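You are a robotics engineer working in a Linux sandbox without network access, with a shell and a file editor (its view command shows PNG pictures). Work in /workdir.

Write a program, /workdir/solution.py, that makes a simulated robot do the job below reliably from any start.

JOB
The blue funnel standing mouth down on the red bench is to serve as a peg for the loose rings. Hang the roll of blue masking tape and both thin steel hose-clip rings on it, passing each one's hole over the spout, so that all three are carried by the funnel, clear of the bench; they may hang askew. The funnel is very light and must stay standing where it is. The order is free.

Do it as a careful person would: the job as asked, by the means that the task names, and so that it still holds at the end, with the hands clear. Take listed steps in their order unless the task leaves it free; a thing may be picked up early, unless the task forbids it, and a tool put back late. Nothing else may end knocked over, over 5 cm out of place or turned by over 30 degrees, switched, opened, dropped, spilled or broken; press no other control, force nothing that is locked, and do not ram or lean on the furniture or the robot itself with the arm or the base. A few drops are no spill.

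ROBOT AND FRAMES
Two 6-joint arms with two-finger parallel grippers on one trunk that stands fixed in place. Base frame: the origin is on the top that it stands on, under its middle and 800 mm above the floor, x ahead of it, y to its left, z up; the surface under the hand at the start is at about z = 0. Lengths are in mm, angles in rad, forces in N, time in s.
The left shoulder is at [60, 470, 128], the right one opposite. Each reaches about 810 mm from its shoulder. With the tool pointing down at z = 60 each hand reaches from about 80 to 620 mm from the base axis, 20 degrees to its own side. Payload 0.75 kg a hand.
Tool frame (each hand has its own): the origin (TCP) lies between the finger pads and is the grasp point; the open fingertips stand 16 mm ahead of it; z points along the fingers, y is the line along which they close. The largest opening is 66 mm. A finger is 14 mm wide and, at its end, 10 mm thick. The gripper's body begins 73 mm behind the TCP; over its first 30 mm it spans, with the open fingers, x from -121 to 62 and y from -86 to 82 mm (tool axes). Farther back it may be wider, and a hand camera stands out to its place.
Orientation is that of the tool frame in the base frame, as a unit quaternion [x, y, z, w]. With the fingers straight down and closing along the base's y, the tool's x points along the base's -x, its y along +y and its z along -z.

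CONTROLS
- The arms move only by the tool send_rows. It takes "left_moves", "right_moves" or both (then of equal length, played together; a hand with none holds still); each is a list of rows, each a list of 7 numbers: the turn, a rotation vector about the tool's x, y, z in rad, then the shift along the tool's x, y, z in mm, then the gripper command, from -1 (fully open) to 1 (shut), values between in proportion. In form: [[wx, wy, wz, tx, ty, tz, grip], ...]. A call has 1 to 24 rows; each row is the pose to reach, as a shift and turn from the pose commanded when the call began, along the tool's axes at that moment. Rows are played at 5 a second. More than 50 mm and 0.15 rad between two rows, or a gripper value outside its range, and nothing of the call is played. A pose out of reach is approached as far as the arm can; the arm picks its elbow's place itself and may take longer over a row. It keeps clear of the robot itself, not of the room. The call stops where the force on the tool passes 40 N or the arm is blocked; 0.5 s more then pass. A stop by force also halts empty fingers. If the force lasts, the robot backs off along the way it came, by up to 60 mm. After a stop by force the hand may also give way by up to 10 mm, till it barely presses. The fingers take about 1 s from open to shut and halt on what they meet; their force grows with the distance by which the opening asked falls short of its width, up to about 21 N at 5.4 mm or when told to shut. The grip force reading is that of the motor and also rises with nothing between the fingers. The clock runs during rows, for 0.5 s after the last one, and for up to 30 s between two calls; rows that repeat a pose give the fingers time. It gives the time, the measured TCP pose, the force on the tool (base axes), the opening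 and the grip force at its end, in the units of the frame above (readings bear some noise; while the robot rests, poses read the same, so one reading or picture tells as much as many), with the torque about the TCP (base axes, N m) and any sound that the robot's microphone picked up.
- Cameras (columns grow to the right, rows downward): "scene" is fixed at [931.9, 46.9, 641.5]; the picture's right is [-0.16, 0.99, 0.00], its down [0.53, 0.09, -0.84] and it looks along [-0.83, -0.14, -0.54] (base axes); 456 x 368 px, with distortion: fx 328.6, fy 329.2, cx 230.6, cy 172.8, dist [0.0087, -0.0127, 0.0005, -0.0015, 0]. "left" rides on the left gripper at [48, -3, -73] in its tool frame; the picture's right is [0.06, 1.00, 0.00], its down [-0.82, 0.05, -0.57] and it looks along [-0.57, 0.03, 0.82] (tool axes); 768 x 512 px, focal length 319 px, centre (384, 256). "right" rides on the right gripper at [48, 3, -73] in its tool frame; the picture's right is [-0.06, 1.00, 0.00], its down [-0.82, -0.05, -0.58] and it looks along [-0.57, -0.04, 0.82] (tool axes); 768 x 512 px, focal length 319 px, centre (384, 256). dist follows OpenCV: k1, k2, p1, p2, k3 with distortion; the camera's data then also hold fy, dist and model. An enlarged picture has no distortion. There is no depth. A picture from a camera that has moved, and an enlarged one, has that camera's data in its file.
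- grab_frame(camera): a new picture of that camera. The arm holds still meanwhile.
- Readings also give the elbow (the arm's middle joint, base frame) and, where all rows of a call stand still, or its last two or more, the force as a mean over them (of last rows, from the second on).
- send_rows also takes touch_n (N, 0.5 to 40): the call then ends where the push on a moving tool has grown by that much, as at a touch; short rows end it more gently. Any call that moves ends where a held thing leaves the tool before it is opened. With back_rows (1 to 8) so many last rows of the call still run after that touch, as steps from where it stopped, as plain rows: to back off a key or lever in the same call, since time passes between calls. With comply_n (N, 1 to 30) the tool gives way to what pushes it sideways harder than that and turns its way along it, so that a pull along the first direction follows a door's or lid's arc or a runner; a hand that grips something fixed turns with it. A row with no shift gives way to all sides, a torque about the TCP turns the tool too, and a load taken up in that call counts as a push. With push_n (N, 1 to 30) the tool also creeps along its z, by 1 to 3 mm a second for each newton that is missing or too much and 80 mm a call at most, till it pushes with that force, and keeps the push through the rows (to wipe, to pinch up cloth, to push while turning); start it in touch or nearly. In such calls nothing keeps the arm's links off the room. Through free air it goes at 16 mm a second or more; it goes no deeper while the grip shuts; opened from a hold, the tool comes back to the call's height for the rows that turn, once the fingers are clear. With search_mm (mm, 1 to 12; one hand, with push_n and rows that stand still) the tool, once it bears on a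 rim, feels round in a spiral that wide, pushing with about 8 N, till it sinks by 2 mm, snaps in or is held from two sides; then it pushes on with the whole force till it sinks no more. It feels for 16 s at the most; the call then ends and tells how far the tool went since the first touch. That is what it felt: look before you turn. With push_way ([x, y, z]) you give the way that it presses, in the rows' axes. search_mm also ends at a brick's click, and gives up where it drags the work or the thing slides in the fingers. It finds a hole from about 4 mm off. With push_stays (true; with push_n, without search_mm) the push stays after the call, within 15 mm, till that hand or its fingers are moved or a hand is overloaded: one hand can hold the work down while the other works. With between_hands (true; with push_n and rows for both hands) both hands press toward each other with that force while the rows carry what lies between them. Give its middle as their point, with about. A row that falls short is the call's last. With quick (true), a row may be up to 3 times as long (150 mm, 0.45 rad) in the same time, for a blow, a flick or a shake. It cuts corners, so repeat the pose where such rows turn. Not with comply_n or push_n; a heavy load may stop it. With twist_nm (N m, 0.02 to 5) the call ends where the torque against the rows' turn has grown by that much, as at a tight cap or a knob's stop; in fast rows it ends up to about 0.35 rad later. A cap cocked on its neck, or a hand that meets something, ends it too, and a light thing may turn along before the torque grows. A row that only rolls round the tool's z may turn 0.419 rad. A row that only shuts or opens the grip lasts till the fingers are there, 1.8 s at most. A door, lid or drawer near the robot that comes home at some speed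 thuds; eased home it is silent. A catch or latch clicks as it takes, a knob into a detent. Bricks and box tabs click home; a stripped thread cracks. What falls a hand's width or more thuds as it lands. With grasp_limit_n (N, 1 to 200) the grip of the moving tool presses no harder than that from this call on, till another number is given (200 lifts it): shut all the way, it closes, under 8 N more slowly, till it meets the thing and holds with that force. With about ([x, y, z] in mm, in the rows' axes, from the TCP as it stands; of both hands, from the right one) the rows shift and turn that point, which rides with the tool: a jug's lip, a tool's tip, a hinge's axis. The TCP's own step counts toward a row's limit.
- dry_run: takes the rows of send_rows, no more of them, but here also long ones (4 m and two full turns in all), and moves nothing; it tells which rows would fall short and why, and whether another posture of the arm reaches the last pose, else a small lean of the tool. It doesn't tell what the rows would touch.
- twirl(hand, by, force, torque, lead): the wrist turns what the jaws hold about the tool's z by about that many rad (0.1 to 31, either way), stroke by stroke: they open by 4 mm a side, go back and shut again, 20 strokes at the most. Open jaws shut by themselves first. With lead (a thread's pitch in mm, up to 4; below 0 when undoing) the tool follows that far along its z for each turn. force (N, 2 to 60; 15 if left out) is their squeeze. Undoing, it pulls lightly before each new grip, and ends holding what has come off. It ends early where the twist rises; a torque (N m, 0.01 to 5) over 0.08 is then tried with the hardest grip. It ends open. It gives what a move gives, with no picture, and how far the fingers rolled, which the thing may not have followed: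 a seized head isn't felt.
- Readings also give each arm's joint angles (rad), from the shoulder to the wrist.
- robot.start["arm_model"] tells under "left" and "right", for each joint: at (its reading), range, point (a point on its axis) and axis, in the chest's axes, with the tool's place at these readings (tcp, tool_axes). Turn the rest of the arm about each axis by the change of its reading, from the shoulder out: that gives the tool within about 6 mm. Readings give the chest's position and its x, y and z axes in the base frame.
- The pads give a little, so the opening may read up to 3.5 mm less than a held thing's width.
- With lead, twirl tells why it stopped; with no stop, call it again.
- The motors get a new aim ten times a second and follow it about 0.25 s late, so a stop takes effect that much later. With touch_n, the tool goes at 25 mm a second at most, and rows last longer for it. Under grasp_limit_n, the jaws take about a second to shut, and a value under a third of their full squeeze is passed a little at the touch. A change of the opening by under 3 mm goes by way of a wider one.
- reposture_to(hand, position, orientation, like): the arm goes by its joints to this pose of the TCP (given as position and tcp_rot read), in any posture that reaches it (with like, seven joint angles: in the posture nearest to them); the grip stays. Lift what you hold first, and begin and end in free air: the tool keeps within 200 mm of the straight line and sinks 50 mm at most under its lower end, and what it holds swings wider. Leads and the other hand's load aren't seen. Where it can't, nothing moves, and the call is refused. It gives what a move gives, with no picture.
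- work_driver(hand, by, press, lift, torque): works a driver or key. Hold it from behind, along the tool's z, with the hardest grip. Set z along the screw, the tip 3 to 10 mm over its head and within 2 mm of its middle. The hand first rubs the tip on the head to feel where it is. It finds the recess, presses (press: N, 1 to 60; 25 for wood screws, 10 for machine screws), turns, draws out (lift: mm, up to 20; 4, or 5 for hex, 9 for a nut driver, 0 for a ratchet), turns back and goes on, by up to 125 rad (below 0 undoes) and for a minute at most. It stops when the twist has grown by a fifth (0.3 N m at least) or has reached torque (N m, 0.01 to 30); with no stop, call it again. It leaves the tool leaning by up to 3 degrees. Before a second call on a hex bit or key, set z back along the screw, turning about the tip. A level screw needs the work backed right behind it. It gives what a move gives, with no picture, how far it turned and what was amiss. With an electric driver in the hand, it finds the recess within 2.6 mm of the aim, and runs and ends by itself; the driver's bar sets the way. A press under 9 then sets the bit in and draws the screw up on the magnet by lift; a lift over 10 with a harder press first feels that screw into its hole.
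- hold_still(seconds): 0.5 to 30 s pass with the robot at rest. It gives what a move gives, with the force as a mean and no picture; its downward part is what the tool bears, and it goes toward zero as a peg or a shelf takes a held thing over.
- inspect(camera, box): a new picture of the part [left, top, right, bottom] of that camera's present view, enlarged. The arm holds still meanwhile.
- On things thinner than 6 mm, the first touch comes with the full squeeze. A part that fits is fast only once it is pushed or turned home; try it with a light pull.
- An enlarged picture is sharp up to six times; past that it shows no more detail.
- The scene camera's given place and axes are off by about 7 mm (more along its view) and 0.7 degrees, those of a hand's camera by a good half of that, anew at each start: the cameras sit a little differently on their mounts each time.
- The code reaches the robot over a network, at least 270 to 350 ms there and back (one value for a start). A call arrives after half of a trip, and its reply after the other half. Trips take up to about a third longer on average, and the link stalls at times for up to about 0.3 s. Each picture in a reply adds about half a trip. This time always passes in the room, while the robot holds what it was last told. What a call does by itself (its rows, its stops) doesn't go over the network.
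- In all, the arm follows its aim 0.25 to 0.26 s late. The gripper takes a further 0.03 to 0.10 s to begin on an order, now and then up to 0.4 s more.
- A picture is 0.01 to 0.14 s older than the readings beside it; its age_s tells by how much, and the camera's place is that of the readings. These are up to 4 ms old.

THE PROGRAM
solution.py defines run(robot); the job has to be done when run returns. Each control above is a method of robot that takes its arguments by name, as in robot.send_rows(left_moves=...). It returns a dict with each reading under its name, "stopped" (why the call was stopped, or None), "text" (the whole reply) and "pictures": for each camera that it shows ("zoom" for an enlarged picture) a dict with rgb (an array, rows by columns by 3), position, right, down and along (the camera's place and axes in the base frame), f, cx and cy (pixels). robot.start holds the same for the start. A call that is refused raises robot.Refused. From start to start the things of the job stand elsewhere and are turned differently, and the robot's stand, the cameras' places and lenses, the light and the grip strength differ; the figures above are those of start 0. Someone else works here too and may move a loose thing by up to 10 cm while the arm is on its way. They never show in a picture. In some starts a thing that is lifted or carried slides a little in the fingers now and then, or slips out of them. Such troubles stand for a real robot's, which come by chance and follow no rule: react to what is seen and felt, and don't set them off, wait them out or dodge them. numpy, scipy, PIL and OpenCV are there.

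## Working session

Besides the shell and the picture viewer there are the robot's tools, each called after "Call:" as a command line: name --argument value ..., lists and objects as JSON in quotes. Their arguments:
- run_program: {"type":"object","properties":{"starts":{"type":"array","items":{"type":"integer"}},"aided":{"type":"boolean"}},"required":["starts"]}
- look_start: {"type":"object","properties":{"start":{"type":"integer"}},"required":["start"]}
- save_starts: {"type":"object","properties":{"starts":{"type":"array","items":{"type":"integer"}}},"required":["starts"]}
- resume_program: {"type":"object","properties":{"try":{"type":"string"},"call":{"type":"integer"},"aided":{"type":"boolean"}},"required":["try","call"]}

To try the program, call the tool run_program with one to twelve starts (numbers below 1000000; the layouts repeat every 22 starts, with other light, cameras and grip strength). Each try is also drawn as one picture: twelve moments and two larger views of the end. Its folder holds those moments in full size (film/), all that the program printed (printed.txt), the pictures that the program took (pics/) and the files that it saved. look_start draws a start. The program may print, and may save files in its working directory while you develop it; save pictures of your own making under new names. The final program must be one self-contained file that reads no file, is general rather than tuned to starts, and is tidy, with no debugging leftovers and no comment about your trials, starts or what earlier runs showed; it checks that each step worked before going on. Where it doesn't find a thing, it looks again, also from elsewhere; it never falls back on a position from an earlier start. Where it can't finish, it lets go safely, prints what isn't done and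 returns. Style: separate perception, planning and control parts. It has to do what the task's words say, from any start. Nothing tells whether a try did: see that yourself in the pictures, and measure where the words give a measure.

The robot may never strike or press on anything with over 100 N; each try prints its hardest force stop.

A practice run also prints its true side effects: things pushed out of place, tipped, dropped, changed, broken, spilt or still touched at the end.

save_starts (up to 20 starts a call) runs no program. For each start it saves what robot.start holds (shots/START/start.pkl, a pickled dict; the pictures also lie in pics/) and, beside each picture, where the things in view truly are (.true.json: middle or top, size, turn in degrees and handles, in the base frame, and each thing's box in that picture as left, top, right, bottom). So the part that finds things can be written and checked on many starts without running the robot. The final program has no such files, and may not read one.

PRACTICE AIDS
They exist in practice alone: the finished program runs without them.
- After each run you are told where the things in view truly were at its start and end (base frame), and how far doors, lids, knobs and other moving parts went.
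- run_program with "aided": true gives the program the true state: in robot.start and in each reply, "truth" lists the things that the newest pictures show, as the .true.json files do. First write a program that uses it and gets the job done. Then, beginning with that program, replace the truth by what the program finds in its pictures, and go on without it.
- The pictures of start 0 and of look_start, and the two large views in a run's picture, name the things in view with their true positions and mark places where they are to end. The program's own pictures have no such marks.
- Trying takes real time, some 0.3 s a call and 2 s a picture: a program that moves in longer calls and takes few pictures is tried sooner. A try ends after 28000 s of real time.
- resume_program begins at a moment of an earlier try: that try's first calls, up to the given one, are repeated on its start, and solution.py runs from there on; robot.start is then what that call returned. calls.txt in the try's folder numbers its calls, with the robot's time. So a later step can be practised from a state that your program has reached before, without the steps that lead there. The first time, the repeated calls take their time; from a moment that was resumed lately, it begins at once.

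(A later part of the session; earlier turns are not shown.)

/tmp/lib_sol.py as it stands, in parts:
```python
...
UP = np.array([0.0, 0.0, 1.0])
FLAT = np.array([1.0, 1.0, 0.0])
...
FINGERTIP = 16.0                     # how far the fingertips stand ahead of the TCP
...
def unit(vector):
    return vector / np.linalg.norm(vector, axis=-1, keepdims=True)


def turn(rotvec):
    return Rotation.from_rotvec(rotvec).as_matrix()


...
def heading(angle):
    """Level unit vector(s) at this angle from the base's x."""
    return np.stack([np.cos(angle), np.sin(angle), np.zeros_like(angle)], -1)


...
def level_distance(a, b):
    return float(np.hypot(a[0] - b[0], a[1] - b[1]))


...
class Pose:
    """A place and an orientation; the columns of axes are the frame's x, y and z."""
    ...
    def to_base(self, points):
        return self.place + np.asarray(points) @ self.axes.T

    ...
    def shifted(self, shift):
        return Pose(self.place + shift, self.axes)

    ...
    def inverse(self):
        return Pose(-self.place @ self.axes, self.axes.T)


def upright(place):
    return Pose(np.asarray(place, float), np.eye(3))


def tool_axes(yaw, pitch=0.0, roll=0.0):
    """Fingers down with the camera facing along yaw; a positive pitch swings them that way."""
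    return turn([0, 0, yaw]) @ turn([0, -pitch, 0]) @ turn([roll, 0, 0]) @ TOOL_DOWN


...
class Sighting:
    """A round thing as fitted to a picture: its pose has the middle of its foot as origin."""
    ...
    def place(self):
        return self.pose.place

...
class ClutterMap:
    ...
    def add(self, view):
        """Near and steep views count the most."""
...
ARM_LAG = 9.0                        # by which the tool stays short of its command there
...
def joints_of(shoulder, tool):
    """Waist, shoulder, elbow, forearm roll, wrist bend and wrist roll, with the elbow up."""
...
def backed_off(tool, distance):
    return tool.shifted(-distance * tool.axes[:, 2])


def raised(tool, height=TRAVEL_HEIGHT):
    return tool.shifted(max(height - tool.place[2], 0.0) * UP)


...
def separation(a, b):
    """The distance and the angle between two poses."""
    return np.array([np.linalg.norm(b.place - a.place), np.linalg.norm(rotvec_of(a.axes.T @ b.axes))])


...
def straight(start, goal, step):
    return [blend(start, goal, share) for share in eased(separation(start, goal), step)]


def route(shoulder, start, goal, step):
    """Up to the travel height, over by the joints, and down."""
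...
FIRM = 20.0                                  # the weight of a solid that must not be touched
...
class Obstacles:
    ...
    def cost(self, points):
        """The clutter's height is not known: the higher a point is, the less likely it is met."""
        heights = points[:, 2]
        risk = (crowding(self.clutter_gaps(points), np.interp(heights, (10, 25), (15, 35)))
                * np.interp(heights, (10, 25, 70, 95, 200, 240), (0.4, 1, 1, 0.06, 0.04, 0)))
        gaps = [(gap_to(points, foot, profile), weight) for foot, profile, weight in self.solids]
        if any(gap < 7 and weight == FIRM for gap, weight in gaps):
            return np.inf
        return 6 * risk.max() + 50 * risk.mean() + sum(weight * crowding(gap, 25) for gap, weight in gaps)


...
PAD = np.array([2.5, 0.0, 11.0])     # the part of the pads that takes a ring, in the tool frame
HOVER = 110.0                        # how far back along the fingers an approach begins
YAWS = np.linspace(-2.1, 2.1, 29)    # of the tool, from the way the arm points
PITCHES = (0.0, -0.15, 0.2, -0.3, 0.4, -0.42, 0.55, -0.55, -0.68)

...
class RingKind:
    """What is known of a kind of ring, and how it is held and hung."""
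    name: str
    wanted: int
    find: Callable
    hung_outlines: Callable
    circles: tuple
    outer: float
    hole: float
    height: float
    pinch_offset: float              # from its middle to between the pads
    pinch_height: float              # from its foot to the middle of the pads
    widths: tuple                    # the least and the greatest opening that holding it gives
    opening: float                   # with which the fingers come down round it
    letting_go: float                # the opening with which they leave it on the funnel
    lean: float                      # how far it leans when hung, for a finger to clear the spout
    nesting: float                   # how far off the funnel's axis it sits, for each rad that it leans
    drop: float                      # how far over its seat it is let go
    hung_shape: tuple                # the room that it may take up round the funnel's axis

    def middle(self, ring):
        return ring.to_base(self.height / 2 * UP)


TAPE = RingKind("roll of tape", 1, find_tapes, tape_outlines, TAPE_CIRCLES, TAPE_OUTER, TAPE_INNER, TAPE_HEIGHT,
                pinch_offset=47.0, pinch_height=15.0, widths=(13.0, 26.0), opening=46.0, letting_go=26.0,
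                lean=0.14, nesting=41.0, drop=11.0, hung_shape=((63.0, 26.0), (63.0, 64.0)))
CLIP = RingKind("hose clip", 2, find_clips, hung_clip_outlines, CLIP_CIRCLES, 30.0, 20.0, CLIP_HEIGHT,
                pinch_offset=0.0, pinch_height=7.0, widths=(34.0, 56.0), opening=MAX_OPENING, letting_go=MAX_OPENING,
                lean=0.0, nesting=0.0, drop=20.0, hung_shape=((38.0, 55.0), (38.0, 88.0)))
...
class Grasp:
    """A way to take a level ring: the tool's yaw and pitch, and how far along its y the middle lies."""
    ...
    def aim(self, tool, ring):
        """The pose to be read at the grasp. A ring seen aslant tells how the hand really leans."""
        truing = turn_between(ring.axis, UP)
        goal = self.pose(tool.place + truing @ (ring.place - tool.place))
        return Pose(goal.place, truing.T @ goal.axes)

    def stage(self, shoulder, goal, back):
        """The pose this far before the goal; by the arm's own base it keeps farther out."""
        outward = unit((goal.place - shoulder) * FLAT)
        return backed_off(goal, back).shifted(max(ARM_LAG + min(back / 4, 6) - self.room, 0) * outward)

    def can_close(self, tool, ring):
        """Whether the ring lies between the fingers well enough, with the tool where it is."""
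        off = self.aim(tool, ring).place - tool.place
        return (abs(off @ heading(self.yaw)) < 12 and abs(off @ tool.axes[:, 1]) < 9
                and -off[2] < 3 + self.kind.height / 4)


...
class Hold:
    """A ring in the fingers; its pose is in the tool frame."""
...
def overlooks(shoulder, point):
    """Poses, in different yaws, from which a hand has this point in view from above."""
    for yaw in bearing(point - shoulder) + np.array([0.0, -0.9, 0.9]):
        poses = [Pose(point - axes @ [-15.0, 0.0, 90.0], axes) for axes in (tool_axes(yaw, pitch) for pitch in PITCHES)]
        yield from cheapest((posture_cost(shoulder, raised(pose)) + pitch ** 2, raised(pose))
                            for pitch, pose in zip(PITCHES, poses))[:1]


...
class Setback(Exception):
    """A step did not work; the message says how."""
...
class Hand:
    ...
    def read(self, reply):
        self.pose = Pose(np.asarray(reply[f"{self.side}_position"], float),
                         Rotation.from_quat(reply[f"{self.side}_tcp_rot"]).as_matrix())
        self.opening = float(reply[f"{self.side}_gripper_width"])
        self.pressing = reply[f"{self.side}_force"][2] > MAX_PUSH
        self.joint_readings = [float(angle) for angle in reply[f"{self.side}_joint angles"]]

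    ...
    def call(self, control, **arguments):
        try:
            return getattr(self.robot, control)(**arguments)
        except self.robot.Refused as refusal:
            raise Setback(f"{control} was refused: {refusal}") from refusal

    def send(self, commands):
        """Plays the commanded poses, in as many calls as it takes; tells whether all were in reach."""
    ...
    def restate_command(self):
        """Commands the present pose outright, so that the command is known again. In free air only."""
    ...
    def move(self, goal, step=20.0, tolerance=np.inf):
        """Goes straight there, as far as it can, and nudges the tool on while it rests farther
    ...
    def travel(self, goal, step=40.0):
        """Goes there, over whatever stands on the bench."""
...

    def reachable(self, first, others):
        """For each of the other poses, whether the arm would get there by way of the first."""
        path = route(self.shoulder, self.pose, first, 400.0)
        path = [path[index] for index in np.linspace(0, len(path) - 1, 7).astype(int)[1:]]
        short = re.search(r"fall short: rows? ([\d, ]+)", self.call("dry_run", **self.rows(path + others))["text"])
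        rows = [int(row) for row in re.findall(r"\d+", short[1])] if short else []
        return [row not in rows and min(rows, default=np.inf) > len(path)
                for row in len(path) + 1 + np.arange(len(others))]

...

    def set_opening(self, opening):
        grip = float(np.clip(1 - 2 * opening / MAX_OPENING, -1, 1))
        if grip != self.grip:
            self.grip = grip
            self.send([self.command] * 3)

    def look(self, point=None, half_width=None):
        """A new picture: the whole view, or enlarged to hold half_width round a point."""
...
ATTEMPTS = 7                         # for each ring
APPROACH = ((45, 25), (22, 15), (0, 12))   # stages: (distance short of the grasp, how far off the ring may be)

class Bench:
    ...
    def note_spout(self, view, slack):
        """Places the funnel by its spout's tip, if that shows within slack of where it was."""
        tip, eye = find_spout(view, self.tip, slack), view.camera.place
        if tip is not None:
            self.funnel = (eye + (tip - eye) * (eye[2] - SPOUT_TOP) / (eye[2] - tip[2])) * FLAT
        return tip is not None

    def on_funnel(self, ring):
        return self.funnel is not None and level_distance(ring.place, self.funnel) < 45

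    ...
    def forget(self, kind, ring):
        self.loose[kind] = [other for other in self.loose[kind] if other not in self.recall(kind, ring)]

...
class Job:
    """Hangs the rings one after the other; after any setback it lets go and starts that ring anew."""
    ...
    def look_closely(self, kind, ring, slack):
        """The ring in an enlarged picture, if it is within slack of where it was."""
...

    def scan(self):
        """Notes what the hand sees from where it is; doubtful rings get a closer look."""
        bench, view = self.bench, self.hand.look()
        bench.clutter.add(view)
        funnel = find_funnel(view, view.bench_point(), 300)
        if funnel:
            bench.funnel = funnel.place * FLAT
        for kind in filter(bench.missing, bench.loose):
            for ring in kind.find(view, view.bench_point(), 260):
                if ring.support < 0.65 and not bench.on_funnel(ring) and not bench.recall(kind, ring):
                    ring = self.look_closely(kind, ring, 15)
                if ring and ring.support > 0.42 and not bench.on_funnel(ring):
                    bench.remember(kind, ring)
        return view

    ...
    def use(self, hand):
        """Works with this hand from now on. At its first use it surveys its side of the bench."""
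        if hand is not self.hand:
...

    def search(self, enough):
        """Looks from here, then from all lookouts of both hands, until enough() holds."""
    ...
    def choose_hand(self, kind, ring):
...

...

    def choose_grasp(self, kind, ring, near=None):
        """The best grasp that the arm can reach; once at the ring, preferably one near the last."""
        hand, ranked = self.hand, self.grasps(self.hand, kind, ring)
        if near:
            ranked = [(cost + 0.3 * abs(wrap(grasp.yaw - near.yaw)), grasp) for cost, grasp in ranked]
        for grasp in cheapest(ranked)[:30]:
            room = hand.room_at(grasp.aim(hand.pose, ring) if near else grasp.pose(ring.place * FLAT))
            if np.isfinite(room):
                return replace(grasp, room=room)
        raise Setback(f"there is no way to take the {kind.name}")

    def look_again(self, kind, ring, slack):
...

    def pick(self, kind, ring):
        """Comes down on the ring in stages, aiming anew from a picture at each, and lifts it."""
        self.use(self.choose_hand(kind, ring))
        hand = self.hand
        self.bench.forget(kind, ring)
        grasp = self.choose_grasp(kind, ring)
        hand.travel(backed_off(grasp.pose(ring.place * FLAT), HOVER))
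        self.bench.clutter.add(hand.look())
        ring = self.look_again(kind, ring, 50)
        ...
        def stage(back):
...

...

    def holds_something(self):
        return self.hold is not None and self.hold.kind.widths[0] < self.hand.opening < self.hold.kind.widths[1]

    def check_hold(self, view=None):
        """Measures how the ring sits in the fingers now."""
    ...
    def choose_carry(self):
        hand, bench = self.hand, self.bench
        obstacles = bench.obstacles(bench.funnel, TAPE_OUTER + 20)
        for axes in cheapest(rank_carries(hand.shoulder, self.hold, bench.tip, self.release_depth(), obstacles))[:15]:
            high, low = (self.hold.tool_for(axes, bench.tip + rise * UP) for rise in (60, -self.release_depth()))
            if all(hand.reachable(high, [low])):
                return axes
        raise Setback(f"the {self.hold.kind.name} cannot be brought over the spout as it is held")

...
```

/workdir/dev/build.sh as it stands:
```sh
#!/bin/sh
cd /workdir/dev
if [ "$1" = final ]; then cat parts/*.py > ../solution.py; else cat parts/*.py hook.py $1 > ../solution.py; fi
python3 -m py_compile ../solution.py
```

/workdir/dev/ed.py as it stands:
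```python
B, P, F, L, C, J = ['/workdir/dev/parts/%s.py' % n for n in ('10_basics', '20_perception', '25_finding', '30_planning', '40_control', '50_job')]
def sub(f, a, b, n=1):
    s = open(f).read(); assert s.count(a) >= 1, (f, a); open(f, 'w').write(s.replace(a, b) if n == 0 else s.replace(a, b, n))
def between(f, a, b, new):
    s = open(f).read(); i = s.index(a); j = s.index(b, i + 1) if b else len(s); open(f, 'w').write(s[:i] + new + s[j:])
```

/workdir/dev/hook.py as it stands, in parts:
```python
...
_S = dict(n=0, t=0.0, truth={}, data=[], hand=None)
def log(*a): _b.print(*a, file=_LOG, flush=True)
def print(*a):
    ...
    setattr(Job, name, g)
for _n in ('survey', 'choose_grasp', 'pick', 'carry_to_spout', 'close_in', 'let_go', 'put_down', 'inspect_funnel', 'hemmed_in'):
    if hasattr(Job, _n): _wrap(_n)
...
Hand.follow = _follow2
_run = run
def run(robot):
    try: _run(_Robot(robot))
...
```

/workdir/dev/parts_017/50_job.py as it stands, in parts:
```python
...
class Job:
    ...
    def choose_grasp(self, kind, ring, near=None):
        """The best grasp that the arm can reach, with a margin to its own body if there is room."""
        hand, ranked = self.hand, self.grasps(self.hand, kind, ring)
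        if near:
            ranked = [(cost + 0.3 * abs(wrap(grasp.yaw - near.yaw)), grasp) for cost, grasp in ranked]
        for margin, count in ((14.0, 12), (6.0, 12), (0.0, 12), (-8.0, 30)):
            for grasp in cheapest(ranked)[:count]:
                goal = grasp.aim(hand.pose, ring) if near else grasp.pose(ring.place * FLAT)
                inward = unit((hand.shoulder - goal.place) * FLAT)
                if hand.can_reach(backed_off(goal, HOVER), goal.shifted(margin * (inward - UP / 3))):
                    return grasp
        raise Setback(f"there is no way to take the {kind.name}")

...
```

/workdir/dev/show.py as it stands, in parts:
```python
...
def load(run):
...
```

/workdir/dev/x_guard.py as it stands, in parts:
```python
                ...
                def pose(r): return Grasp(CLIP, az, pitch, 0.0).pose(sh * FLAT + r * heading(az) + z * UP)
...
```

```bash
cd /workdir/dev && ls -t | head -30; ls ../runs/024_start11; sed -n 40,50p ../runs/024_start11/calls.txt | cut -c1-150; sed -n 112,160p ../runs/024_start11/log.txt | cut -c1-150
```

```text
x_guard.py
t21.py
hook.py
e2.py
t20.py
e1.py
t15.py
ed.py
holds.py
t14.py
exp_base.py
t13.py
show.py
parts_017
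exp_side.py
t11.py
heldnew.py
t12.py
mi.py
mm.py
summ.py
t10.py
t8.py
t9.py
ev.py
t7.py
parts
t6.py
e6.py
t5b.py
calls.txt
data.pkl
film
film.png
log.txt
pics
printed.txt
solution.py
40 115.0 s send_rows
41 116.7 s send_rows
42 120.2 s send_rows
43 122.2 s send_rows
44 124.0 s send_rows
45 127.5 s send_rows
46 127.8 s inspect
47 131.2 s dry_run
48 135.7 s send_rows
49 136.0 s grab_frame
50 136.8 s inspect
  #44 rows l n=3 d=[0. 0. 0.] t=124.0 p=[152.  264.4 201.1] w=65.5 F=[ 1. -2. -7.] 
< let_go  cpu 0.1
> inspect_funnel roll of tape
  #45 rows l n=13 d=[ 9.3 56.1 -2.9] t=127.5 p=[206.3 268.5 216.1] w=65.5 F=[-5.  6. -7.] 
     err [-0.9  0.3  1.1] [-0.6 -0.2 -0.5]
  #46 look 17 zoom
     fit spout at [213.8 254.6 119.4] | in tool [-15.1  -2.4  96.8]
< inspect_funnel 1 cpu 2.0
> pick hose clip 
> choose_grasp hose clip 
  #47 dry left hand would fall short: row 18, 19, 20 (row 18: the arm would meet the robot's body; short by 5.0 mm and 0.0 rad; no clear pos
< choose_grasp yaw -0.17 pitch -0.55 off 0 room 10 cpu 0.5
  #48 rows l n=18 d=[118.  106.7 109.7] t=135.7 p=[223.3 423.  110. ] w=65.5 F=[2. 0. 5.] 
     err [-1.1 -2.2 -0.4] [-0.3  0.3  0.2]
  #49 look 18 
  #50 look 19 zoom
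     fit clip s=0.73 at [165.8 435.2  12.4] tilt [ 5.4 -0.2] | in tool [ -2.2   2.8 114. ] [25.6  0.3]
> choose_grasp hose clip 
< choose_grasp yaw -0.17 pitch -0.68 off 0 room 16 cpu 0.6
  #52 rows l n=4 d=[-36.6   4.8 -16.6] t=140.4 p=[262.9 420.6 101.6] w=65.5 F=[-10.   1.  -1.] 
     err [ 2.9 -1.1 -0.3] [-0.3 -0.5 -0.1]
  #53 look 20 zoom
     fit clip s=0.73 at [168.4 434.1  16.3] tilt [ 5.3 -0.1] | in tool [  9.   -1.6 128.2] [35.7 -0.1]
  #54 rows l n=8 d=[ 2.4 -2.2 65. ] t=144.7 p=[217.2 427.1  54.4] w=65.5 F=[11. -1. -4.] 
     err [ 0.6 -0.6 -1.5] [-0.3  0.2 -0.1]
  #55 look 21 zoom
     fit clip s=0.74 at [171.  433.7  12.8] tilt [ 5.1 -0.1] | in tool [ 3.6 -0.4 62.8] [36.4 -0.2]
  #56 rows l n=4 d=[ 3.2  0.  23.3] t=148.7 p=[198.5 430.5  39.9] w=65.5 F=[12. -1. -5.] 
     err [-0.3  0.5 -0.6] [-0.1  0.2 -0.2]
  #57 look 22 zoom
     fit clip s=0.79 at [171.6 433.9  11.6] tilt [ 4.8 -0.3] | in tool [-0.9 -0.8 39.6] [36.3 -0.3]
  #58 rows l n=4 d=[ 0.4 -0.5 25. ] t=152.9 p=[184.  431.1  25.8] w=65.7 F=[ 8.  1. 11.] 
     err [ 1.1 -1.3  0.5] [ 0.  -0.7  0.5]
  #59 look 23 zoom
     fit clip s=0.80 at [172.4 433.9  10.8] tilt [ 4.8 -0.2] | in tool [-2.1  0.8 19.4] [35.6  0.3]
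  #60 rows l n=3 d=[0. 0. 0.] t=157.0 p=[183.4 433.9  25.2] w=39.3 F=[ 7.  3. 10.] 
      truth hose clip [  9. 233.   6.] t0 [165. 434.   6.] t0
  #61 rows l n=7 d=[ -2.2   1.  -42. ] t=159.2 p=[208.9 428.5  48.8] w=39.3 F=[ -2.   1. -10.] 
      truth hose clip [  9. 233.   6.] t0 [190. 428.  30.] t1
     err [ 1.8 -1.4 -1.8] [-0.6  0.2 -0.1]
  #62 look 24 zoom
     fit held s=0.37 at [196.2 430.8  35. ] tilt [2.5 0. ] | in tool [-0.8  0.  19.4] [37.6 -0. ]
< pick  cpu 13.7
> carry_to_spout
  #64 rows l n=19 d=[  55.7 -163.9 -132.7] t=168.7 p=[233.2 260.4 190.6] w=39.1 F=[1. 0. 5.] 
      truth hose clip [  9. 233.   6.] t0 [217. 248. 171.] t7
     err [1.1 1.1 0.2] [-0.1 -0.5 -0.1]
  #65 look 25 
     fit held s=0.36 at [219.  257.6 168.8] tilt [-5.3  1.7] | in tool [-3.3  0.8 26.4] [40.   2.9]
```

```bash
cd /workdir/dev && cat exp_base.py | head -50; sed -n 56,60p ../runs/024_start11/calls.txt
```

```text
import re, pickle
def run(robot):
    h = Hand(robot, 'left')
    R = []
    az = -1.4
    cfg = [(0.0, p, z) for p in (0.2, 0.0, -0.2, -0.4, -0.55, -0.68) for z in (-3, 2, 7, 12, 20, 30, 45, 60, 80, 110)]
    cfg += [(y, p, z) for y in (-2.1, -1.8, -1.5, -1.2, -0.9, -0.6, -0.45, -0.3, -0.15, 0.15, 0.3, 0.45, 0.6, 0.9, 1.2, 1.5, 1.8, 2.1) for p in (0.4, 0.0, -0.2, -0.4, -0.68) for z in (2, 45)]
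    for yaw, pitch, z in cfg:
        axes = tool_axes(az + yaw, pitch)
        def at(r, z=z): return Pose(h.shoulder * FLAT + r * heading(az) + z * UP - axes @ [3.3, 0, 16], axes)
        radii = np.arange(290, 70, -10.0); res = None
        for stage in range(2):
            t = robot.dry_run(**h.rows([at(300, 200), at(300)] + [at(r) for r in radii]))['text']
            m = re.search(r'fall short: rows? (\d+)', t)
            if not m:
                if stage: res = (radii[-1], True)
                break
            k = int(m.group(1)) - 3
            if k < 0: break
            res = (radii[k], 'body' in t.split('fall short')[1][:90])
            radii = np.arange(radii[k] + 10, radii[k] - 0.6, -0.5)
        R.append((yaw, pitch, z, res))
    pickle.dump(R, open('exp.pkl', 'wb'))
56 148.7 s send_rows
57 149.0 s inspect
58 152.9 s send_rows
59 153.2 s inspect
60 157.0 s send_rows
```

```bash
cd /workdir/dev && cat > x_chord.py <<'EOF'

def _resumed(robot, start_no):
    first = _pickle.load(open('/workdir/shots/%d/start.pkl' % start_no, 'rb'))
    now = robot.start
    robot.start = first
    job = Job(robot)
    for hand in job.hands:
        hand.read(now); hand.command = hand.pose; hand.command_known = False
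    return job

def _exp(robot):
    job = _resumed(robot, 11); hand = job.hand
    hand.mount_error = np.array([0.3, 0.3, 3.5])
    hand.move(backed_off(hand.pose, 30)); hand.restate_command()
    ring = Sighting(upright([171.6, 433.9, 11.6]), 1)
    grasp = Grasp(CLIP, -0.17, -0.68, 0.0)
    for d in (13, 16, 19, 22, 25):
        out = heading(grasp.yaw) * d
        for back in (35, 15, 0):
            ring = job.look_again(CLIP, ring, 25)
            hand.move(backed_off(grasp.aim(hand.pose, ring), back).shifted(out), step=12, tolerance=1.5)
        ring = job.look_again(CLIP, ring, 25)
        off = grasp.aim(hand.pose, ring).place - hand.pose.place
        log('CHORD', d, 'off', off @ heading(grasp.yaw), off[2])
        low = hand.pose
        hand.set_opening(5); w = hand.opening
        hand.move(backed_off(hand.pose, 35), step=10)
        hand.look(hand.pose.place, 50)
        log('CHORD   opening', w, hand.opening, _S['truth']['hose clip'][1])
        hand.move(low, step=10)
        hand.set_opening(66)
        hand.move(backed_off(hand.pose, 40))
_run = _exp
EOF
./build.sh x_chord.py
```

```text
(no output)
```

Call:
resume_program --try "024_start11" --call 57 --aided true

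```text
start 11: the program crashed; ended at 200 s after 32 calls; force stops 0; side effects: none; picture: runs/026_start11/film.png
truly, at the start (base frame, mm): masking tape middle [270.0, 450.0, 13.0], turned -90.0 degrees; funnel middle [211.0, 253.0, 63.0], turned 97.0 degrees; hose clip middle [9.0, 233.0, 6.0], turned 29.0 degrees; hose clip middle [167.0, 431.0, 6.0], turned -43.0 degrees; pink shop rag middle [404.0, -405.0, 14.0]; wire brush middle [305.0, -515.0, 20.0], turned -86.0 degrees; parts scale tare button middle [489.0, -555.0, 19.0], slid to -0.0 (shut 0.0, open 2.0); grease brush middle [410.0, -610.0, 5.0], turned -82.0 degrees; parts scale middle [575.0, -500.0, 9.0], turned -90.0 degrees; vernier gauge middle [207.0, -501.0, 3.0], turned -87.0 degrees; vernier slider middle [213.0, -455.0, 4.0], slid to 30.0 (shut 0.0, open 150.0); measuring jug middle [605.0, -325.0, 73.0], turned -20.0 degrees; C-clamp screw middle [278.0, -277.0, 13.0], turned to 0.0 degrees (shut 0.0, open 16920.0); tin of brake grease middle [515.0, -230.0, 15.0], turned -80.0 degrees; black worn brake pad middle [195.0, -280.0, 5.0], turned -97.0 degrees; C-clamp foot middle [274.0, -171.0, 13.0], slid to 0.0 (shut 0.0, open 118.0)
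truly, at the end (base frame, mm): masking tape middle [205.0, 244.0, 46.0], turned 156.0 degrees; funnel middle [210.0, 253.0, 63.0], turned 97.0 degrees; hose clip middle [9.0, 233.0, 6.0], turned 29.0 degrees; hose clip middle [135.0, 452.0, 6.0], turned 36.0 degrees; old dirty brake caliper right sleeve middle [285.0, 579.0, 35.0], slid to 0.0 (shut 0.0, open 58.0); pink shop rag middle [404.0, -405.0, 14.0]; old dirty brake caliper piston middle [263.0, 629.0, 37.0], slid to 8.4 (shut 0.0, open 16.0); old dirty brake caliper middle [264.0, 629.0, 36.0], turned -94.0 degrees; old dirty brake caliper bleed screw middle [333.0, 602.0, 39.0], turned to 0.0 degrees (shut 0.0, open 90.0); wire brush middle [305.0, -515.0, 20.0], turned -86.0 degrees; parts scale tare button middle [489.0, -555.0, 19.0], slid to -0.0 (shut 0.0, open 2.0); grease brush middle [410.0, -610.0, 5.0], turned -82.0 degrees; old dirty brake caliper left sleeve middle [292.0, 676.0, 35.0], slid to 0.0 (shut 0.0, open 58.0); parts scale middle [575.0, -500.0, 9.0], turned -90.0 degrees; vernier gauge middle [207.0, -501.0, 3.0], turned -87.0 degrees; vernier slider middle [213.0, -455.0, 4.0], slid to 30.0 (shut 0.0, open 150.0)
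truly, parts that move: parts scale tare button slides from 0 (shut) to 2 (open) mm: -0 at the start, -0 to -0 on the way, -0 at the end; vernier slider slides from 0 (shut) to 150 (open) mm: 30 at the start, 30 to 30 on the way, 30 at the end; C-clamp screw turns from 0 (shut) to 16920 (open) degrees: 0 at the start, 0 to 0 on the way, 0 at the end; C-clamp foot slides from 0 (shut) to 118 (open) mm: 0 at the start, 0 to 0 on the way, 0 at the end; old dirty brake caliper right sleeve slides from 0 (shut) to 58 (open) mm: 0 at the start, 0 to 0 on the way, 0 at the end; old dirty brake caliper bleed screw turns from 0 (shut) to 90 (open) degrees: 0 at the start, 0 to 0 on the way, 0 at the end; old dirty brake caliper piston slides from 0 (shut) to 16 (open) mm: 8.4 at the start, 8.4 to 8.4 on the way, 8.4 at the end; old rusty brake caliper left sleeve slides from 0 (shut) to 58 (open) mm: 0 at the start, 0 to 0 on the way, 0 at the end
Traceback (most recent call last):
  File "solution.py", line 1687, in run
    try: _run(_Robot(robot))
         ~~~~^^^^^^^^^^^^^^^
  File "solution.py", line 1714, in _exp
    ring = job.look_again(CLIP, ring, 25)
  File "solution.py", line 1371, in look_again
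    raise Setback(f"the {kind.name} is not where it was")
<run_path>.Setback: the hose clip is not where it was
```

```bash
cd /workdir/dev && ls ../runs | tail -2; grep -h "CHORD\|Trace\|refused\|Error\|Setback\|truth hose" ../runs/026*/log.txt | cut -c1-200
```

```text
025_start21
026_start11
      truth hose clip [  9. 233.   6.] t0 [167. 431.   6.] t0
CHORD 13 off -12.354820869285202 -1.4031295539977364
      truth hose clip [  9. 233.   6.] t0 [148. 435.   6.] t0
CHORD   opening 6.9 4.6 [148. 435.   6.   0.]
CHORD 16 off -14.979696395327032 -0.18463347448064482
      truth hose clip [  9. 233.   6.] t0 [135. 452.   6.] t0
CHORD   opening 5.8 5.8 [135. 452.   6.   0.]
Traceback (most recent call last):
<run_path>.Setback: the hose clip is not where it was
```

```bash
cd /workdir/dev && sed -i 's/for d in (13, 16, 19, 22, 25):/for d in (-9, 5, 7, 9, 11):/' x_chord.py && ./build.sh x_chord.py
```

```text
(no output)
```

Call:
resume_program --try "024_start11" --call 57 --aided true

```text
start 11: the program crashed; ended at 239 s after 59 calls; force stops 0; side effects: none; picture: runs/027_start11/film.png
truly, at the start (base frame, mm): masking tape middle [270.0, 450.0, 13.0], turned -90.0 degrees; funnel middle [211.0, 253.0, 63.0], turned 97.0 degrees; hose clip middle [9.0, 233.0, 6.0], turned 29.0 degrees; hose clip middle [167.0, 431.0, 6.0], turned -43.0 degrees; pink shop rag middle [404.0, -405.0, 14.0]; wire brush middle [305.0, -515.0, 20.0], turned -86.0 degrees; parts scale tare button middle [489.0, -555.0, 19.0], slid to -0.0 (shut 0.0, open 2.0); grease brush middle [410.0, -610.0, 5.0], turned -82.0 degrees; parts scale middle [575.0, -500.0, 9.0], turned -90.0 degrees; vernier gauge middle [207.0, -501.0, 3.0], turned -87.0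 degrees; vernier slider middle [213.0, -455.0, 4.0], slid to 30.0 (shut 0.0, open 150.0); measuring jug middle [605.0, -325.0, 73.0], turned -20.0 degrees; C-clamp screw middle [278.0, -277.0, 13.0], turned to 0.0 degrees (shut 0.0, open 16920.0); tin of brake grease middle [515.0, -230.0, 15.0], turned -80.0 degrees; black worn brake pad middle [195.0, -280.0, 5.0], turned -97.0 degrees; C-clamp foot middle [274.0, -171.0, 13.0], slid to 0.0 (shut 0.0, open 118.0)
truly, at the end (base frame, mm): masking tape middle [205.0, 244.0, 46.0], turned 156.0 degrees; funnel middle [210.0, 253.0, 63.0], turned 97.0 degrees; hose clip middle [9.0, 233.0, 6.0], turned 29.0 degrees; hose clip middle [184.0, 435.0, 6.0], turned -17.0 degrees; pink shop rag middle [404.0, -405.0, 14.0]; old dirty brake caliper middle [264.0, 629.0, 36.0], turned -94.0 degrees; old dirty brake caliper bleed screw middle [333.0, 602.0, 39.0], turned to 0.0 degrees (shut 0.0, open 90.0); wire brush middle [305.0, -515.0, 20.0], turned -86.0 degrees; parts scale tare button middle [489.0, -555.0, 19.0], slid to -0.0 (shut 0.0, open 2.0); grease brush middle [410.0, -610.0, 5.0], turned -82.0 degrees; parts scale middle [575.0, -500.0, 9.0], turned -90.0 degrees; vernier gauge middle [207.0, -501.0, 3.0], turned -87.0 degrees; vernier slider middle [213.0, -455.0, 4.0], slid to 30.0 (shut 0.0, open 150.0); measuring jug middle [605.0, -325.0, 73.0], turned -20.0 degrees; black charger clamp middle [497.0, 446.0, 12.0], turned 56.0 degrees; red clamp lead middle [489.0, 384.0, -9.0]
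truly, parts that move: parts scale tare button slides from 0 (shut) to 2 (open) mm: -0 at the start, -0 to -0 on the way, -0 at the end; vernier slider slides from 0 (shut) to 150 (open) mm: 30 at the start, 30 to 30 on the way, 30 at the end; C-clamp screw turns from 0 (shut) to 16920 (open) degrees: 0 at the start, 0 to 0 on the way, 0 at the end; C-clamp foot slides from 0 (shut) to 118 (open) mm: 0 at the start, 0 to 0 on the way, 0 at the end; old dirty brake caliper bleed screw turns from 0 (shut) to 90 (open) degrees: 0 at the start, 0 to 0 on the way, 0 at the end
Traceback (most recent call last):
  File "solution.py", line 1687, in run
    try: _run(_Robot(robot))
         ~~~~^^^^^^^^^^^^^^^
  File "solution.py", line 1724, in _exp
    hand.move(low, step=10)
    ~~~~~~~~~^^^^^^^^^^^^^^
  File "solution.py", line 1142, in move
    in_reach = self.follow(straight(self.pose, goal, step))
  File "solution.py", line 1681, in _follow2
    r = _follow(self, path)
  File "solution.py", line 1136, in follow
    return self.send(commands[1:])
           ~~~~~~~~~^^^^^^^^^^^^^^
  File "solution.py", line 1108, in send
    raise Setback(reply["stopped"].split(";")[0])
<run_path>.Setback: stopped in row 1 (left hand): the held thing left the tool
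```

```bash
cd /workdir/dev && grep -h "CHORD\|Error\|Setback\|truth hose" ../runs/027*/log.txt | cut -c1-200
```

```text
      truth hose clip [  9. 233.   6.] t0 [167. 431.   6.] t0
CHORD -9 off 9.167142483827734 0.08330523157258796
      truth hose clip [  9. 233.   6.] t0 [168. 437.   6.] t0
      truth hose clip [  9. 233.   6.] t0 [191. 432.  28.] t1
CHORD   opening 48.0 48.0 [191. 432.  28.   1.]
      truth hose clip [  9. 233.   6.] t0 [169. 436.   7.] t1
CHORD 5 off -5.413946999409368 -0.986504732266944
      truth hose clip [  9. 233.   6.] t0 [168. 438.   6.] t0
      truth hose clip [  9. 233.   6.] t0 [192. 433.  29.] t0
CHORD   opening 39.3 39.1 [192. 433.  29.   0.]
      truth hose clip [  9. 233.   6.] t0 [167. 437.   7.] t1
CHORD 7 off -8.372746158669704 -0.9740580307619027
      truth hose clip [  9. 233.   6.] t0 [165. 437.   7.] t2
      truth hose clip [  9. 233.   6.] t0 [188. 432.  28.] t2
CHORD   opening 39.1 39.1 [188. 432.  28.   2.]
      truth hose clip [  9. 233.   6.] t0 [165. 437.   8.] t2
      truth hose clip [  9. 233.   6.] t0 [164. 437.   6.] t0
CHORD 9 off -8.741955083701555 -1.2500777550996212
      truth hose clip [  9. 233.   6.] t0 [160. 439.   7.] t2
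      truth hose clip [  9. 233.   6.] t0 [185. 434.  25.] t30
      truth hose clip [  9. 233.   6.] t0 [180. 434.  18.] t39
CHORD   opening 39.3 39.3 [180. 434.  18.  39.]
      truth hose clip [  9. 233.   6.] t0 [184. 435.   6.] t0
    raise Setback(reply["stopped"].split(";")[0])
<run_path>.Setback: stopped in row 1 (left hand): the held thing left the tool
```

```bash
cd /workdir/dev && python3 - <<'EOF'
s=open('x_chord.py').read()
head=s[:s.index('def _exp')]
open('x_resumed.py','w').write(head)
open('x_lag.py','w').write(head+'''
def _exp(robot):
    job = _resumed(robot, 11); hand = job.hand; sh = hand.shoulder
    hand.move(backed_off(hand.pose, 50)); hand.restate_command()
    az = -0.3
    def pose(r, z, pitch): return Grasp(CLIP, az, pitch, 0.0).pose(sh * FLAT + r * heading(az) + z * UP)
    def go(tag, *goals):
        for g in goals: hand.send(straight(hand.command, g, 12) + [g])
        d = hand.pose.to_base(PAD) - hand.command.to_base(PAD)
        log('LAG', tag, 'radial %.1f z %.1f' % (d @ heading(az), d[2]), 'cmd-read mrad', 1000 * (joints_of(sh, hand.command) - joints_of(sh, hand.pose)), 'q', np.degrees(joints_of(sh, hand.pose)))
    for pitch in (-0.55,):
        goal = pose(112, 16, pitch)
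        go('straight', backed_off(goal, 45), backed_off(goal, 22), goal)
        for dp in (0.05, 0.1):
            go('  steepen %.2f' % dp, pose(112, 16, pitch - dp))
        go('  back 0.02', pose(112, 16, pitch - 0.08))
        go('  back 0.04', pose(112, 16, pitch - 0.06))
        go('straight', backed_off(goal, 45), backed_off(goal, 22), goal)
        go('  down 5', pose(112, 11, pitch))
        go('  steepen 0.1', pose(112, 11, pitch - 0.1))
        go('  up 3', pose(112, 14, pitch - 0.1))
        go('from flatter', backed_off(goal, 45), backed_off(pose(112, 16, pitch + 0.2), 8), goal)
        go('from flatter 2', backed_off(goal, 45), backed_off(pose(112, 16, pitch + 0.12), 3), goal)
        go('straight', backed_off(goal, 45), backed_off(goal, 22), goal)
        for k in range(2):
            hand.send([hand.command] * 10); go('  wait')
_run = _exp
''')
EOF
./build.sh x_lag.py
```

```text
(no output)
```

Call:
resume_program --try "024_start11" --call 57 --aided true

```text
start 11: the program ran to its end; ended at 188 s after 26 calls; force stops 0; side effects: none; picture: runs/028_start11/film.png
truly, at the start (base frame, mm): masking tape middle [270.0, 450.0, 13.0], turned -90.0 degrees; funnel middle [211.0, 253.0, 63.0], turned 97.0 degrees; hose clip middle [9.0, 233.0, 6.0], turned 29.0 degrees; hose clip middle [167.0, 431.0, 6.0], turned -43.0 degrees; pink shop rag middle [404.0, -405.0, 14.0]; wire brush middle [305.0, -515.0, 20.0], turned -86.0 degrees; parts scale tare button middle [489.0, -555.0, 19.0], slid to -0.0 (shut 0.0, open 2.0); grease brush middle [410.0, -610.0, 5.0], turned -82.0 degrees; parts scale middle [575.0, -500.0, 9.0], turned -90.0 degrees; vernier gauge middle [207.0, -501.0, 3.0], turned -87.0 degrees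; vernier slider middle [213.0, -455.0, 4.0], slid to 30.0 (shut 0.0, open 150.0); measuring jug middle [605.0, -325.0, 73.0], turned -20.0 degrees; C-clamp screw middle [278.0, -277.0, 13.0], turned to 0.0 degrees (shut 0.0, open 16920.0); tin of brake grease middle [515.0, -230.0, 15.0], turned -80.0 degrees; black worn brake pad middle [195.0, -280.0, 5.0], turned -97.0 degrees; C-clamp foot middle [274.0, -171.0, 13.0], slid to 0.0 (shut 0.0, open 118.0)
truly, at the end (base frame, mm): masking tape middle [205.0, 244.0, 46.0], turned 156.0 degrees; funnel middle [210.0, 253.0, 63.0], turned 97.0 degrees; hose clip middle [9.0, 233.0, 6.0], turned 29.0 degrees; hose clip middle [167.0, 431.0, 6.0], turned -43.0 degrees; pink shop rag middle [404.0, -405.0, 14.0]; old dirty brake caliper middle [264.0, 629.0, 36.0], turned -94.0 degrees; wire brush middle [305.0, -515.0, 20.0], turned -86.0 degrees; parts scale tare button middle [489.0, -555.0, 19.0], slid to -0.0 (shut 0.0, open 2.0); old dirty brake caliper bleed screw middle [333.0, 602.0, 39.0], turned to 0.0 degrees (shut 0.0, open 90.0); grease brush middle [410.0, -610.0, 5.0], turned -82.0 degrees; parts scale middle [575.0, -500.0, 9.0], turned -90.0 degrees; vernier gauge middle [207.0, -501.0, 3.0], turned -87.0 degrees; vernier slider middle [213.0, -455.0, 4.0], slid to 30.0 (shut 0.0, open 150.0); measuring jug middle [605.0, -325.0, 73.0], turned -20.0 degrees; C-clamp screw middle [278.0, -277.0, 13.0], turned to 0.0 degrees (shut 0.0, open 16920.0); red clamp lead middle [489.0, 384.0, -9.0]
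truly, parts that move: parts scale tare button slides from 0 (shut) to 2 (open) mm: -0 at the start, -0 to -0 on the way, -0 at the end; vernier slider slides from 0 (shut) to 150 (open) mm: 30 at the start, 30 to 30 on the way, 30 at the end; C-clamp screw turns from 0 (shut) to 16920 (open) degrees: 0 at the start, 0 to 0 on the way, 0 at the end; C-clamp foot slides from 0 (shut) to 118 (open) mm: 0 at the start, 0 to 0 on the way, 0 at the end; old dirty brake caliper bleed screw turns from 0 (shut) to 90 (open) degrees: 0 at the start, 0 to 0 on the way, 0 at the end
```

```bash
cd /workdir/dev && grep -h "LAG\|Error\|Setback\|truth hose\|TEXT" ../runs/028*/log.txt | cut -c1-200
```

```text
      truth hose clip [  9. 233.   6.] t0 [167. 431.   6.] t0
    TEXT ["left hand out of reach, approached as far as the arm can: row 2 (row 2: the arm would meet the robot's body; short by 9.0 mm and 0.0 rad)"]
LAG straight radial 0.0 z 0.0 cmd-read mrad [0. 0. 0. 0. 0. 0.] q [-17.  -85.7 131.6  -0.1  75.3  -0. ]
    TEXT ["left hand out of reach, approached as far as the arm can: row 1 (row 1: the arm would meet the robot's body; short by 4.0 mm and 0.017 rad)"]
LAG   steepen 0.05 radial 0.0 z 0.0 cmd-read mrad [0. 0. 0. 0. 0. 0.] q [-17.  -85.6 131.6  -0.1  75.3   0. ]
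    TEXT ["left hand out of reach, approached as far as the arm can: row 1 (row 1: the arm would meet the robot's body; short by 4.0 mm and 0.035 rad)"]
LAG   steepen 0.10 radial 0.0 z 0.0 cmd-read mrad [0. 0. 0. 0. 0. 0.] q [-17.  -85.6 131.6  -0.1  75.3  -0. ]
    TEXT ["left hand out of reach, approached as far as the arm can: row 1 (row 1: the arm would meet the robot's body; short by 8.0 mm and 0.035 rad)"]
LAG   back 0.02 radial 0.0 z 0.0 cmd-read mrad [0. 0. 0. 0. 0. 0.] q [-17.  -85.6 131.7  -0.1  75.2   0.1]
    TEXT ["left hand out of reach, approached as far as the arm can: row 1 (row 1: the arm would meet the robot's body; short by 7.0 mm and 0.035 rad)"]
LAG   back 0.04 radial 0.0 z 0.0 cmd-read mrad [0. 0. 0. 0. 0. 0.] q [-17.  -85.6 131.7  -0.1  75.2   0. ]
LAG straight radial 1.5 z -0.2 cmd-read mrad [ 0.6 -4.2  4.3 -1.3  1.1 -0.9] q [-17.2 -84.  133.8   0.1  71.6   0.1]
LAG   down 5 radial 2.1 z 0.3 cmd-read mrad [-0.6 -1.7  5.7 -0.3 -0.8 -2.8] q [-17.2 -83.1 134.    0.   70.4   0.2]
LAG   steepen 0.1 radial -1.3 z -2.1 cmd-read mrad [  1.5 -10.5  -2.8  -0.9   6.2   1. ] q [-17.3 -77.5 131.7   0.1  73.4  -0.1]
LAG   up 3 radial -2.5 z -3.4 cmd-read mrad [  1.8 -21.4  -3.2  -1.4   6.7   0.9] q [-17.3 -77.5 131.6   0.1  74.1  -0.1]
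    TEXT ["left hand out of reach, approached as far as the arm can: row 5 (row 5: the arm would meet the robot's body; short by 4.0 mm and 0.017 rad)"]
    TEXT ["left hand out of reach, approached as far as the arm can: row 1 (row 1: the arm would meet the robot's body; short by 4.0 mm and 0.07 rad)"]
LAG from flatter radial 0.0 z 0.0 cmd-read mrad [0. 0. 0. 0. 0. 0.] q [-17.5 -93.  136.8   0.1  69.1  -0.3]
    TEXT ["left hand out of reach, approached as far as the arm can: row 5 (row 5: the arm would meet the robot's body; short by 8.0 mm and 0.017 rad)"]
    TEXT ["left hand out of reach, approached as far as the arm can: row 1 (row 1: the arm would meet the robot's body; short by 6.0 mm and 0.035 rad)"]
LAG from flatter 2 radial 0.0 z 0.0 cmd-read mrad [0. 0. 0. 0. 0. 0.] q [-17.3 -89.5 134.3  -0.   72.2  -0.1]
    TEXT ["left hand out of reach, approached as far as the arm can: row 2 (row 2: the arm would meet the robot's body; short by 8.0 mm and 0.0 rad)"]
LAG straight radial 0.0 z 0.0 cmd-read mrad [0. 0. 0. 0. 0. 0.] q [-17.4 -86.7 131.9   0.1  75.    0. ]
LAG   wait radial -0.5 z -0.4 cmd-read mrad [-0.2  0.4 -2.3 -0.1  1.9 -0.1] q [-17.4 -86.7 132.    0.1  74.9   0.1]
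LAG   wait radial -0.8 z -0.8 cmd-read mrad [ 0.4 -1.7 -2.9  0.5  2.7  0.1] q [-17.5 -86.6 132.1   0.   74.9   0. ]
```

```bash
cd /workdir/dev && cat > e3.py <<'EOF'
from ed import *
sub(L, "PITCHES = (0.0, -0.15, 0.2, -0.3, 0.4, -0.42, 0.55, -0.55, -0.68)", "PITCHES = (0.0, -0.15, 0.18, -0.3, 0.3, -0.42, 0.42, -0.55, 0.55, -0.68)")
sub(L, "if any(gap < 7 and weight == FIRM", "if any(gap < 4 and weight == FIRM")
sub(L, "    widths: tuple  ", "    leeway: float                    # how far to the front or back of the pads it may lie as they close\n    widths: tuple  ")
sub(L, "pinch_height=15.0, widths", "pinch_height=15.0, leeway=12.0, widths")
sub(L, "pinch_height=7.0, widths", "pinch_height=7.0, leeway=7.0, widths")
sub(L, "abs(off @ heading(self.yaw)) < 12 and", "abs(off @ heading(self.yaw)) < self.kind.leeway and")
sub(L, '''def raised(tool''', '''def leaned(tool, angle):
    """The tool with its fingers swung about their tips by this much more pitch."""
    axes = tool.axes @ turn([0.0, -angle, 0.0])
    return Pose(tool.place + FINGERTIP * (tool.axes - axes)[:, 2], axes)


def raised(tool''')
between(C, "    def reachable(", "    def set_opening", '''    def reachable(self, way, ends):
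        """For each of the end poses, whether the arm would get there after the poses of the way."""
        short = re.search(r"fall short: rows? ([\\d, ]+)", self.call("dry_run", **self.rows(way + ends))["text"])
        rows = [int(row) for row in re.findall(r"\\d+", short[1])] if short else []
        return [row not in rows and min(rows, default=np.inf) > len(way) for row in len(way) + 1 + np.arange(len(ends))]

    def way_to(self, goal):
        """A few poses along the route there."""
        path = route(self.shoulder, self.pose, goal, 400.0)
        return [path[index] for index in np.linspace(0, len(path) - 1, 7).astype(int)[1:]]

    def room_at(self, goal, way, shifts):
        """The greatest of these shifts toward its own base with which the arm would reach the goal."""
        poses = [toward(self.shoulder, goal, shift) for shift in shifts]
        return max(shifts[self.reachable(way, poses)], default=-np.inf)

    def edge_in(self, goal):
        """Goes as near to a pose by the arm's own base as the robot allows. The elbow opens in the
        last stretch, so that its friction does not leave the tool short of the command."""
        for pose in (leaned(goal, 0.1).shifted(4 * UP), goal.shifted(UP)):
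            shift = self.room_at(pose, [], np.arange(-22.0, 1.0))
            if np.isfinite(shift):
                command = toward(self.shoulder, pose, shift - 0.5)
                self.send(straight(self.command, command, 10) + [command])

''')
sub(L, '''def leaned(''', '''def toward(shoulder, tool, distance):
    return tool.shifted(distance * unit((shoulder - tool.place) * FLAT))


def leaned(''')
between(L, "        outward = unit((goal.place - shoulder) * FLAT)\n", "\n    def can_close", '''        return toward(shoulder, backed_off(goal, back), min(self.room - ARM_LAG - min(back / 4, 6), 0))
''')
sub(J, '''            room = hand.room_at(grasp.aim(hand.pose, ring) if near else grasp.pose(ring.place * FLAT))
''', '''            goal = grasp.aim(hand.pose, ring) if near else grasp.pose(ring.place * FLAT)
            room = hand.room_at(goal.shifted(2 * UP), hand.way_to(backed_off(goal, HOVER)), np.arange(-12.0, 17.0, 2.0))
''')
sub(J, "all(hand.reachable(high, [low]))", "all(hand.reachable(hand.way_to(high), [low]))")
between(J, "    def pick(", "    def holds_something", '''    def look_with_funnel(self, kind, ring):
        """Finds the ring and the funnel in one picture, so that the gap between them is known well."""
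        for pose in overlooks(self.hand.shoulder, (ring.place + self.bench.tip) / 2):
            self.hand.travel(pose)
            if self.bench.note_spout(self.hand.look(), 40):
                seen = self.look_closely(kind, ring, 40)
                if seen:
                    return seen
        return ring

    def hover_over(self, kind, ring):
        """Takes the hand to where its approach begins; gives the grasp, and the ring as seen from there."""
        hand, bench = self.hand, self.bench
        by_funnel = level_distance(ring.place, bench.funnel) < 160
        if by_funnel:
            ring = self.look_with_funnel(kind, ring)
        grasp = self.choose_grasp(kind, ring)
        hand.travel(backed_off(grasp.pose(ring.place * FLAT), HOVER))
        bench.clutter.add(hand.look())
        seen = self.look_again(kind, ring, 32 if by_funnel else 50)
        if by_funnel:                # the arm's error in this posture shifts both alike
            bench.funnel = bench.funnel + (seen.place - ring.place) * FLAT
        grasp = self.choose_grasp(kind, seen, near=grasp)
        hand.set_opening(kind.opening)
        hover = grasp.stage(hand.shoulder, grasp.aim(hand.pose, seen), HOVER)
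        if (separation(hand.pose, hover) > [50, 0.4]).any():
            hand.travel(hover)
        else:
            hand.move(hover)
        return grasp, seen

    def approach(self, grasp, ring):
        """Comes down round the ring in stages, aiming anew from a picture at each; gives the ring."""
        hand, kind = self.hand, grasp.kind
        for back, slack in APPROACH:
            ring = self.look_again(kind, ring, slack)
            hand.move(grasp.stage(hand.shoulder, grasp.aim(hand.pose, ring), back), step=15, tolerance=2.5 + back / 10)
        for _ in range(2):
            ring = self.look_again(kind, ring, 12)
            goal = grasp.aim(hand.pose, ring)
            if separation(hand.pose, goal)[0] < 3.5 or hand.pressing and grasp.can_close(hand.pose, ring):
                break
            if grasp.room < ARM_LAG + 4:
                hand.edge_in(goal)
            else:
                hand.move(goal.shifted(4 * UP * hand.pressing), tolerance=2.5)
        if not grasp.can_close(hand.pose, ring):
            raise Setback(f"the fingers do not get round the {kind.name}")
        return ring

    def pick(self, kind, ring):
        """Takes the ring off the bench, and checks how it is held."""
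        self.use(self.choose_hand(kind, ring))
        hand = self.hand
        self.bench.forget(kind, ring)
        grasp, ring = self.hover_over(kind, ring)
        self.failed.append((ring.place, grasp.yaw))
        ring = self.approach(grasp, ring)
        held = hand.pose.inverse() @ ring.pose
        self.taken_from = hand.pose
        self.hold = Hold(kind, held.shifted([0.0, grasp.offset - held.place[1], 0.0]))
        hand.set_opening(kind.widths[0] - 4)
        hand.move(toward(hand.shoulder, backed_off(hand.pose, 35), min(grasp.room - 15, 0)), step=10)
        self.check_hold()
        self.failed.pop()
        if self.hold.bite < 3 and self.failed_holds < 2:
            self.failed_holds += 1
            raise Setback(f"the {kind.name} is held only by its edge")

''')
sub(J, "APPROACH = ((45, 25), (22, 15), (0, 12))", "APPROACH = ((45, 40), (22, 15), (0, 12))")
sub(J, '''            bench.funnel = funnel.place * FLAT
''', '''            bench.funnel = funnel.place * FLAT
        elif bench.funnel is not None:
            bench.note_spout(view, 40)
''')
sub(J, "level_distance(ring.place, self.funnel) < 45", "level_distance(ring.place, self.funnel) < 55")
s=open('hook.py').read()
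s=s.replace("'inspect_funnel', 'hemmed_in')","'inspect_funnel', 'hemmed_in', 'look_with_funnel')")
s=s.replace("_run = run\n","""_cc = Grasp.can_close
def _cc2(self, tool, ring):
    off = self.aim(tool, ring).place - tool.place
    log('     can_close off %.1f %.1f %.1f' % (off @ heading(self.yaw), off @ tool.axes[:, 1], off[2]))
    return _cc(self, tool, ring)
Grasp.can_close = _cc2
_run = run
""")
open('hook.py','w').write(s)
EOF
python3 e3.py && ./build.sh && cat parts/*.py > /tmp/lib_sol.py && python3 - <<'EOF'
import sys; sys.path.insert(0,'/tmp')
from lib_sol import *
t=Pose(np.zeros(3),tool_axes(0.3,-0.68)); l=leaned(t,0.1)
print(np.abs(l.axes-tool_axes(0.3,-0.58)).max(), l.to_base([0,0,16])-t.to_base([0,0,16]))
EOF
```

```text
2.220446049250313e-16 [0. 0. 0.]
```

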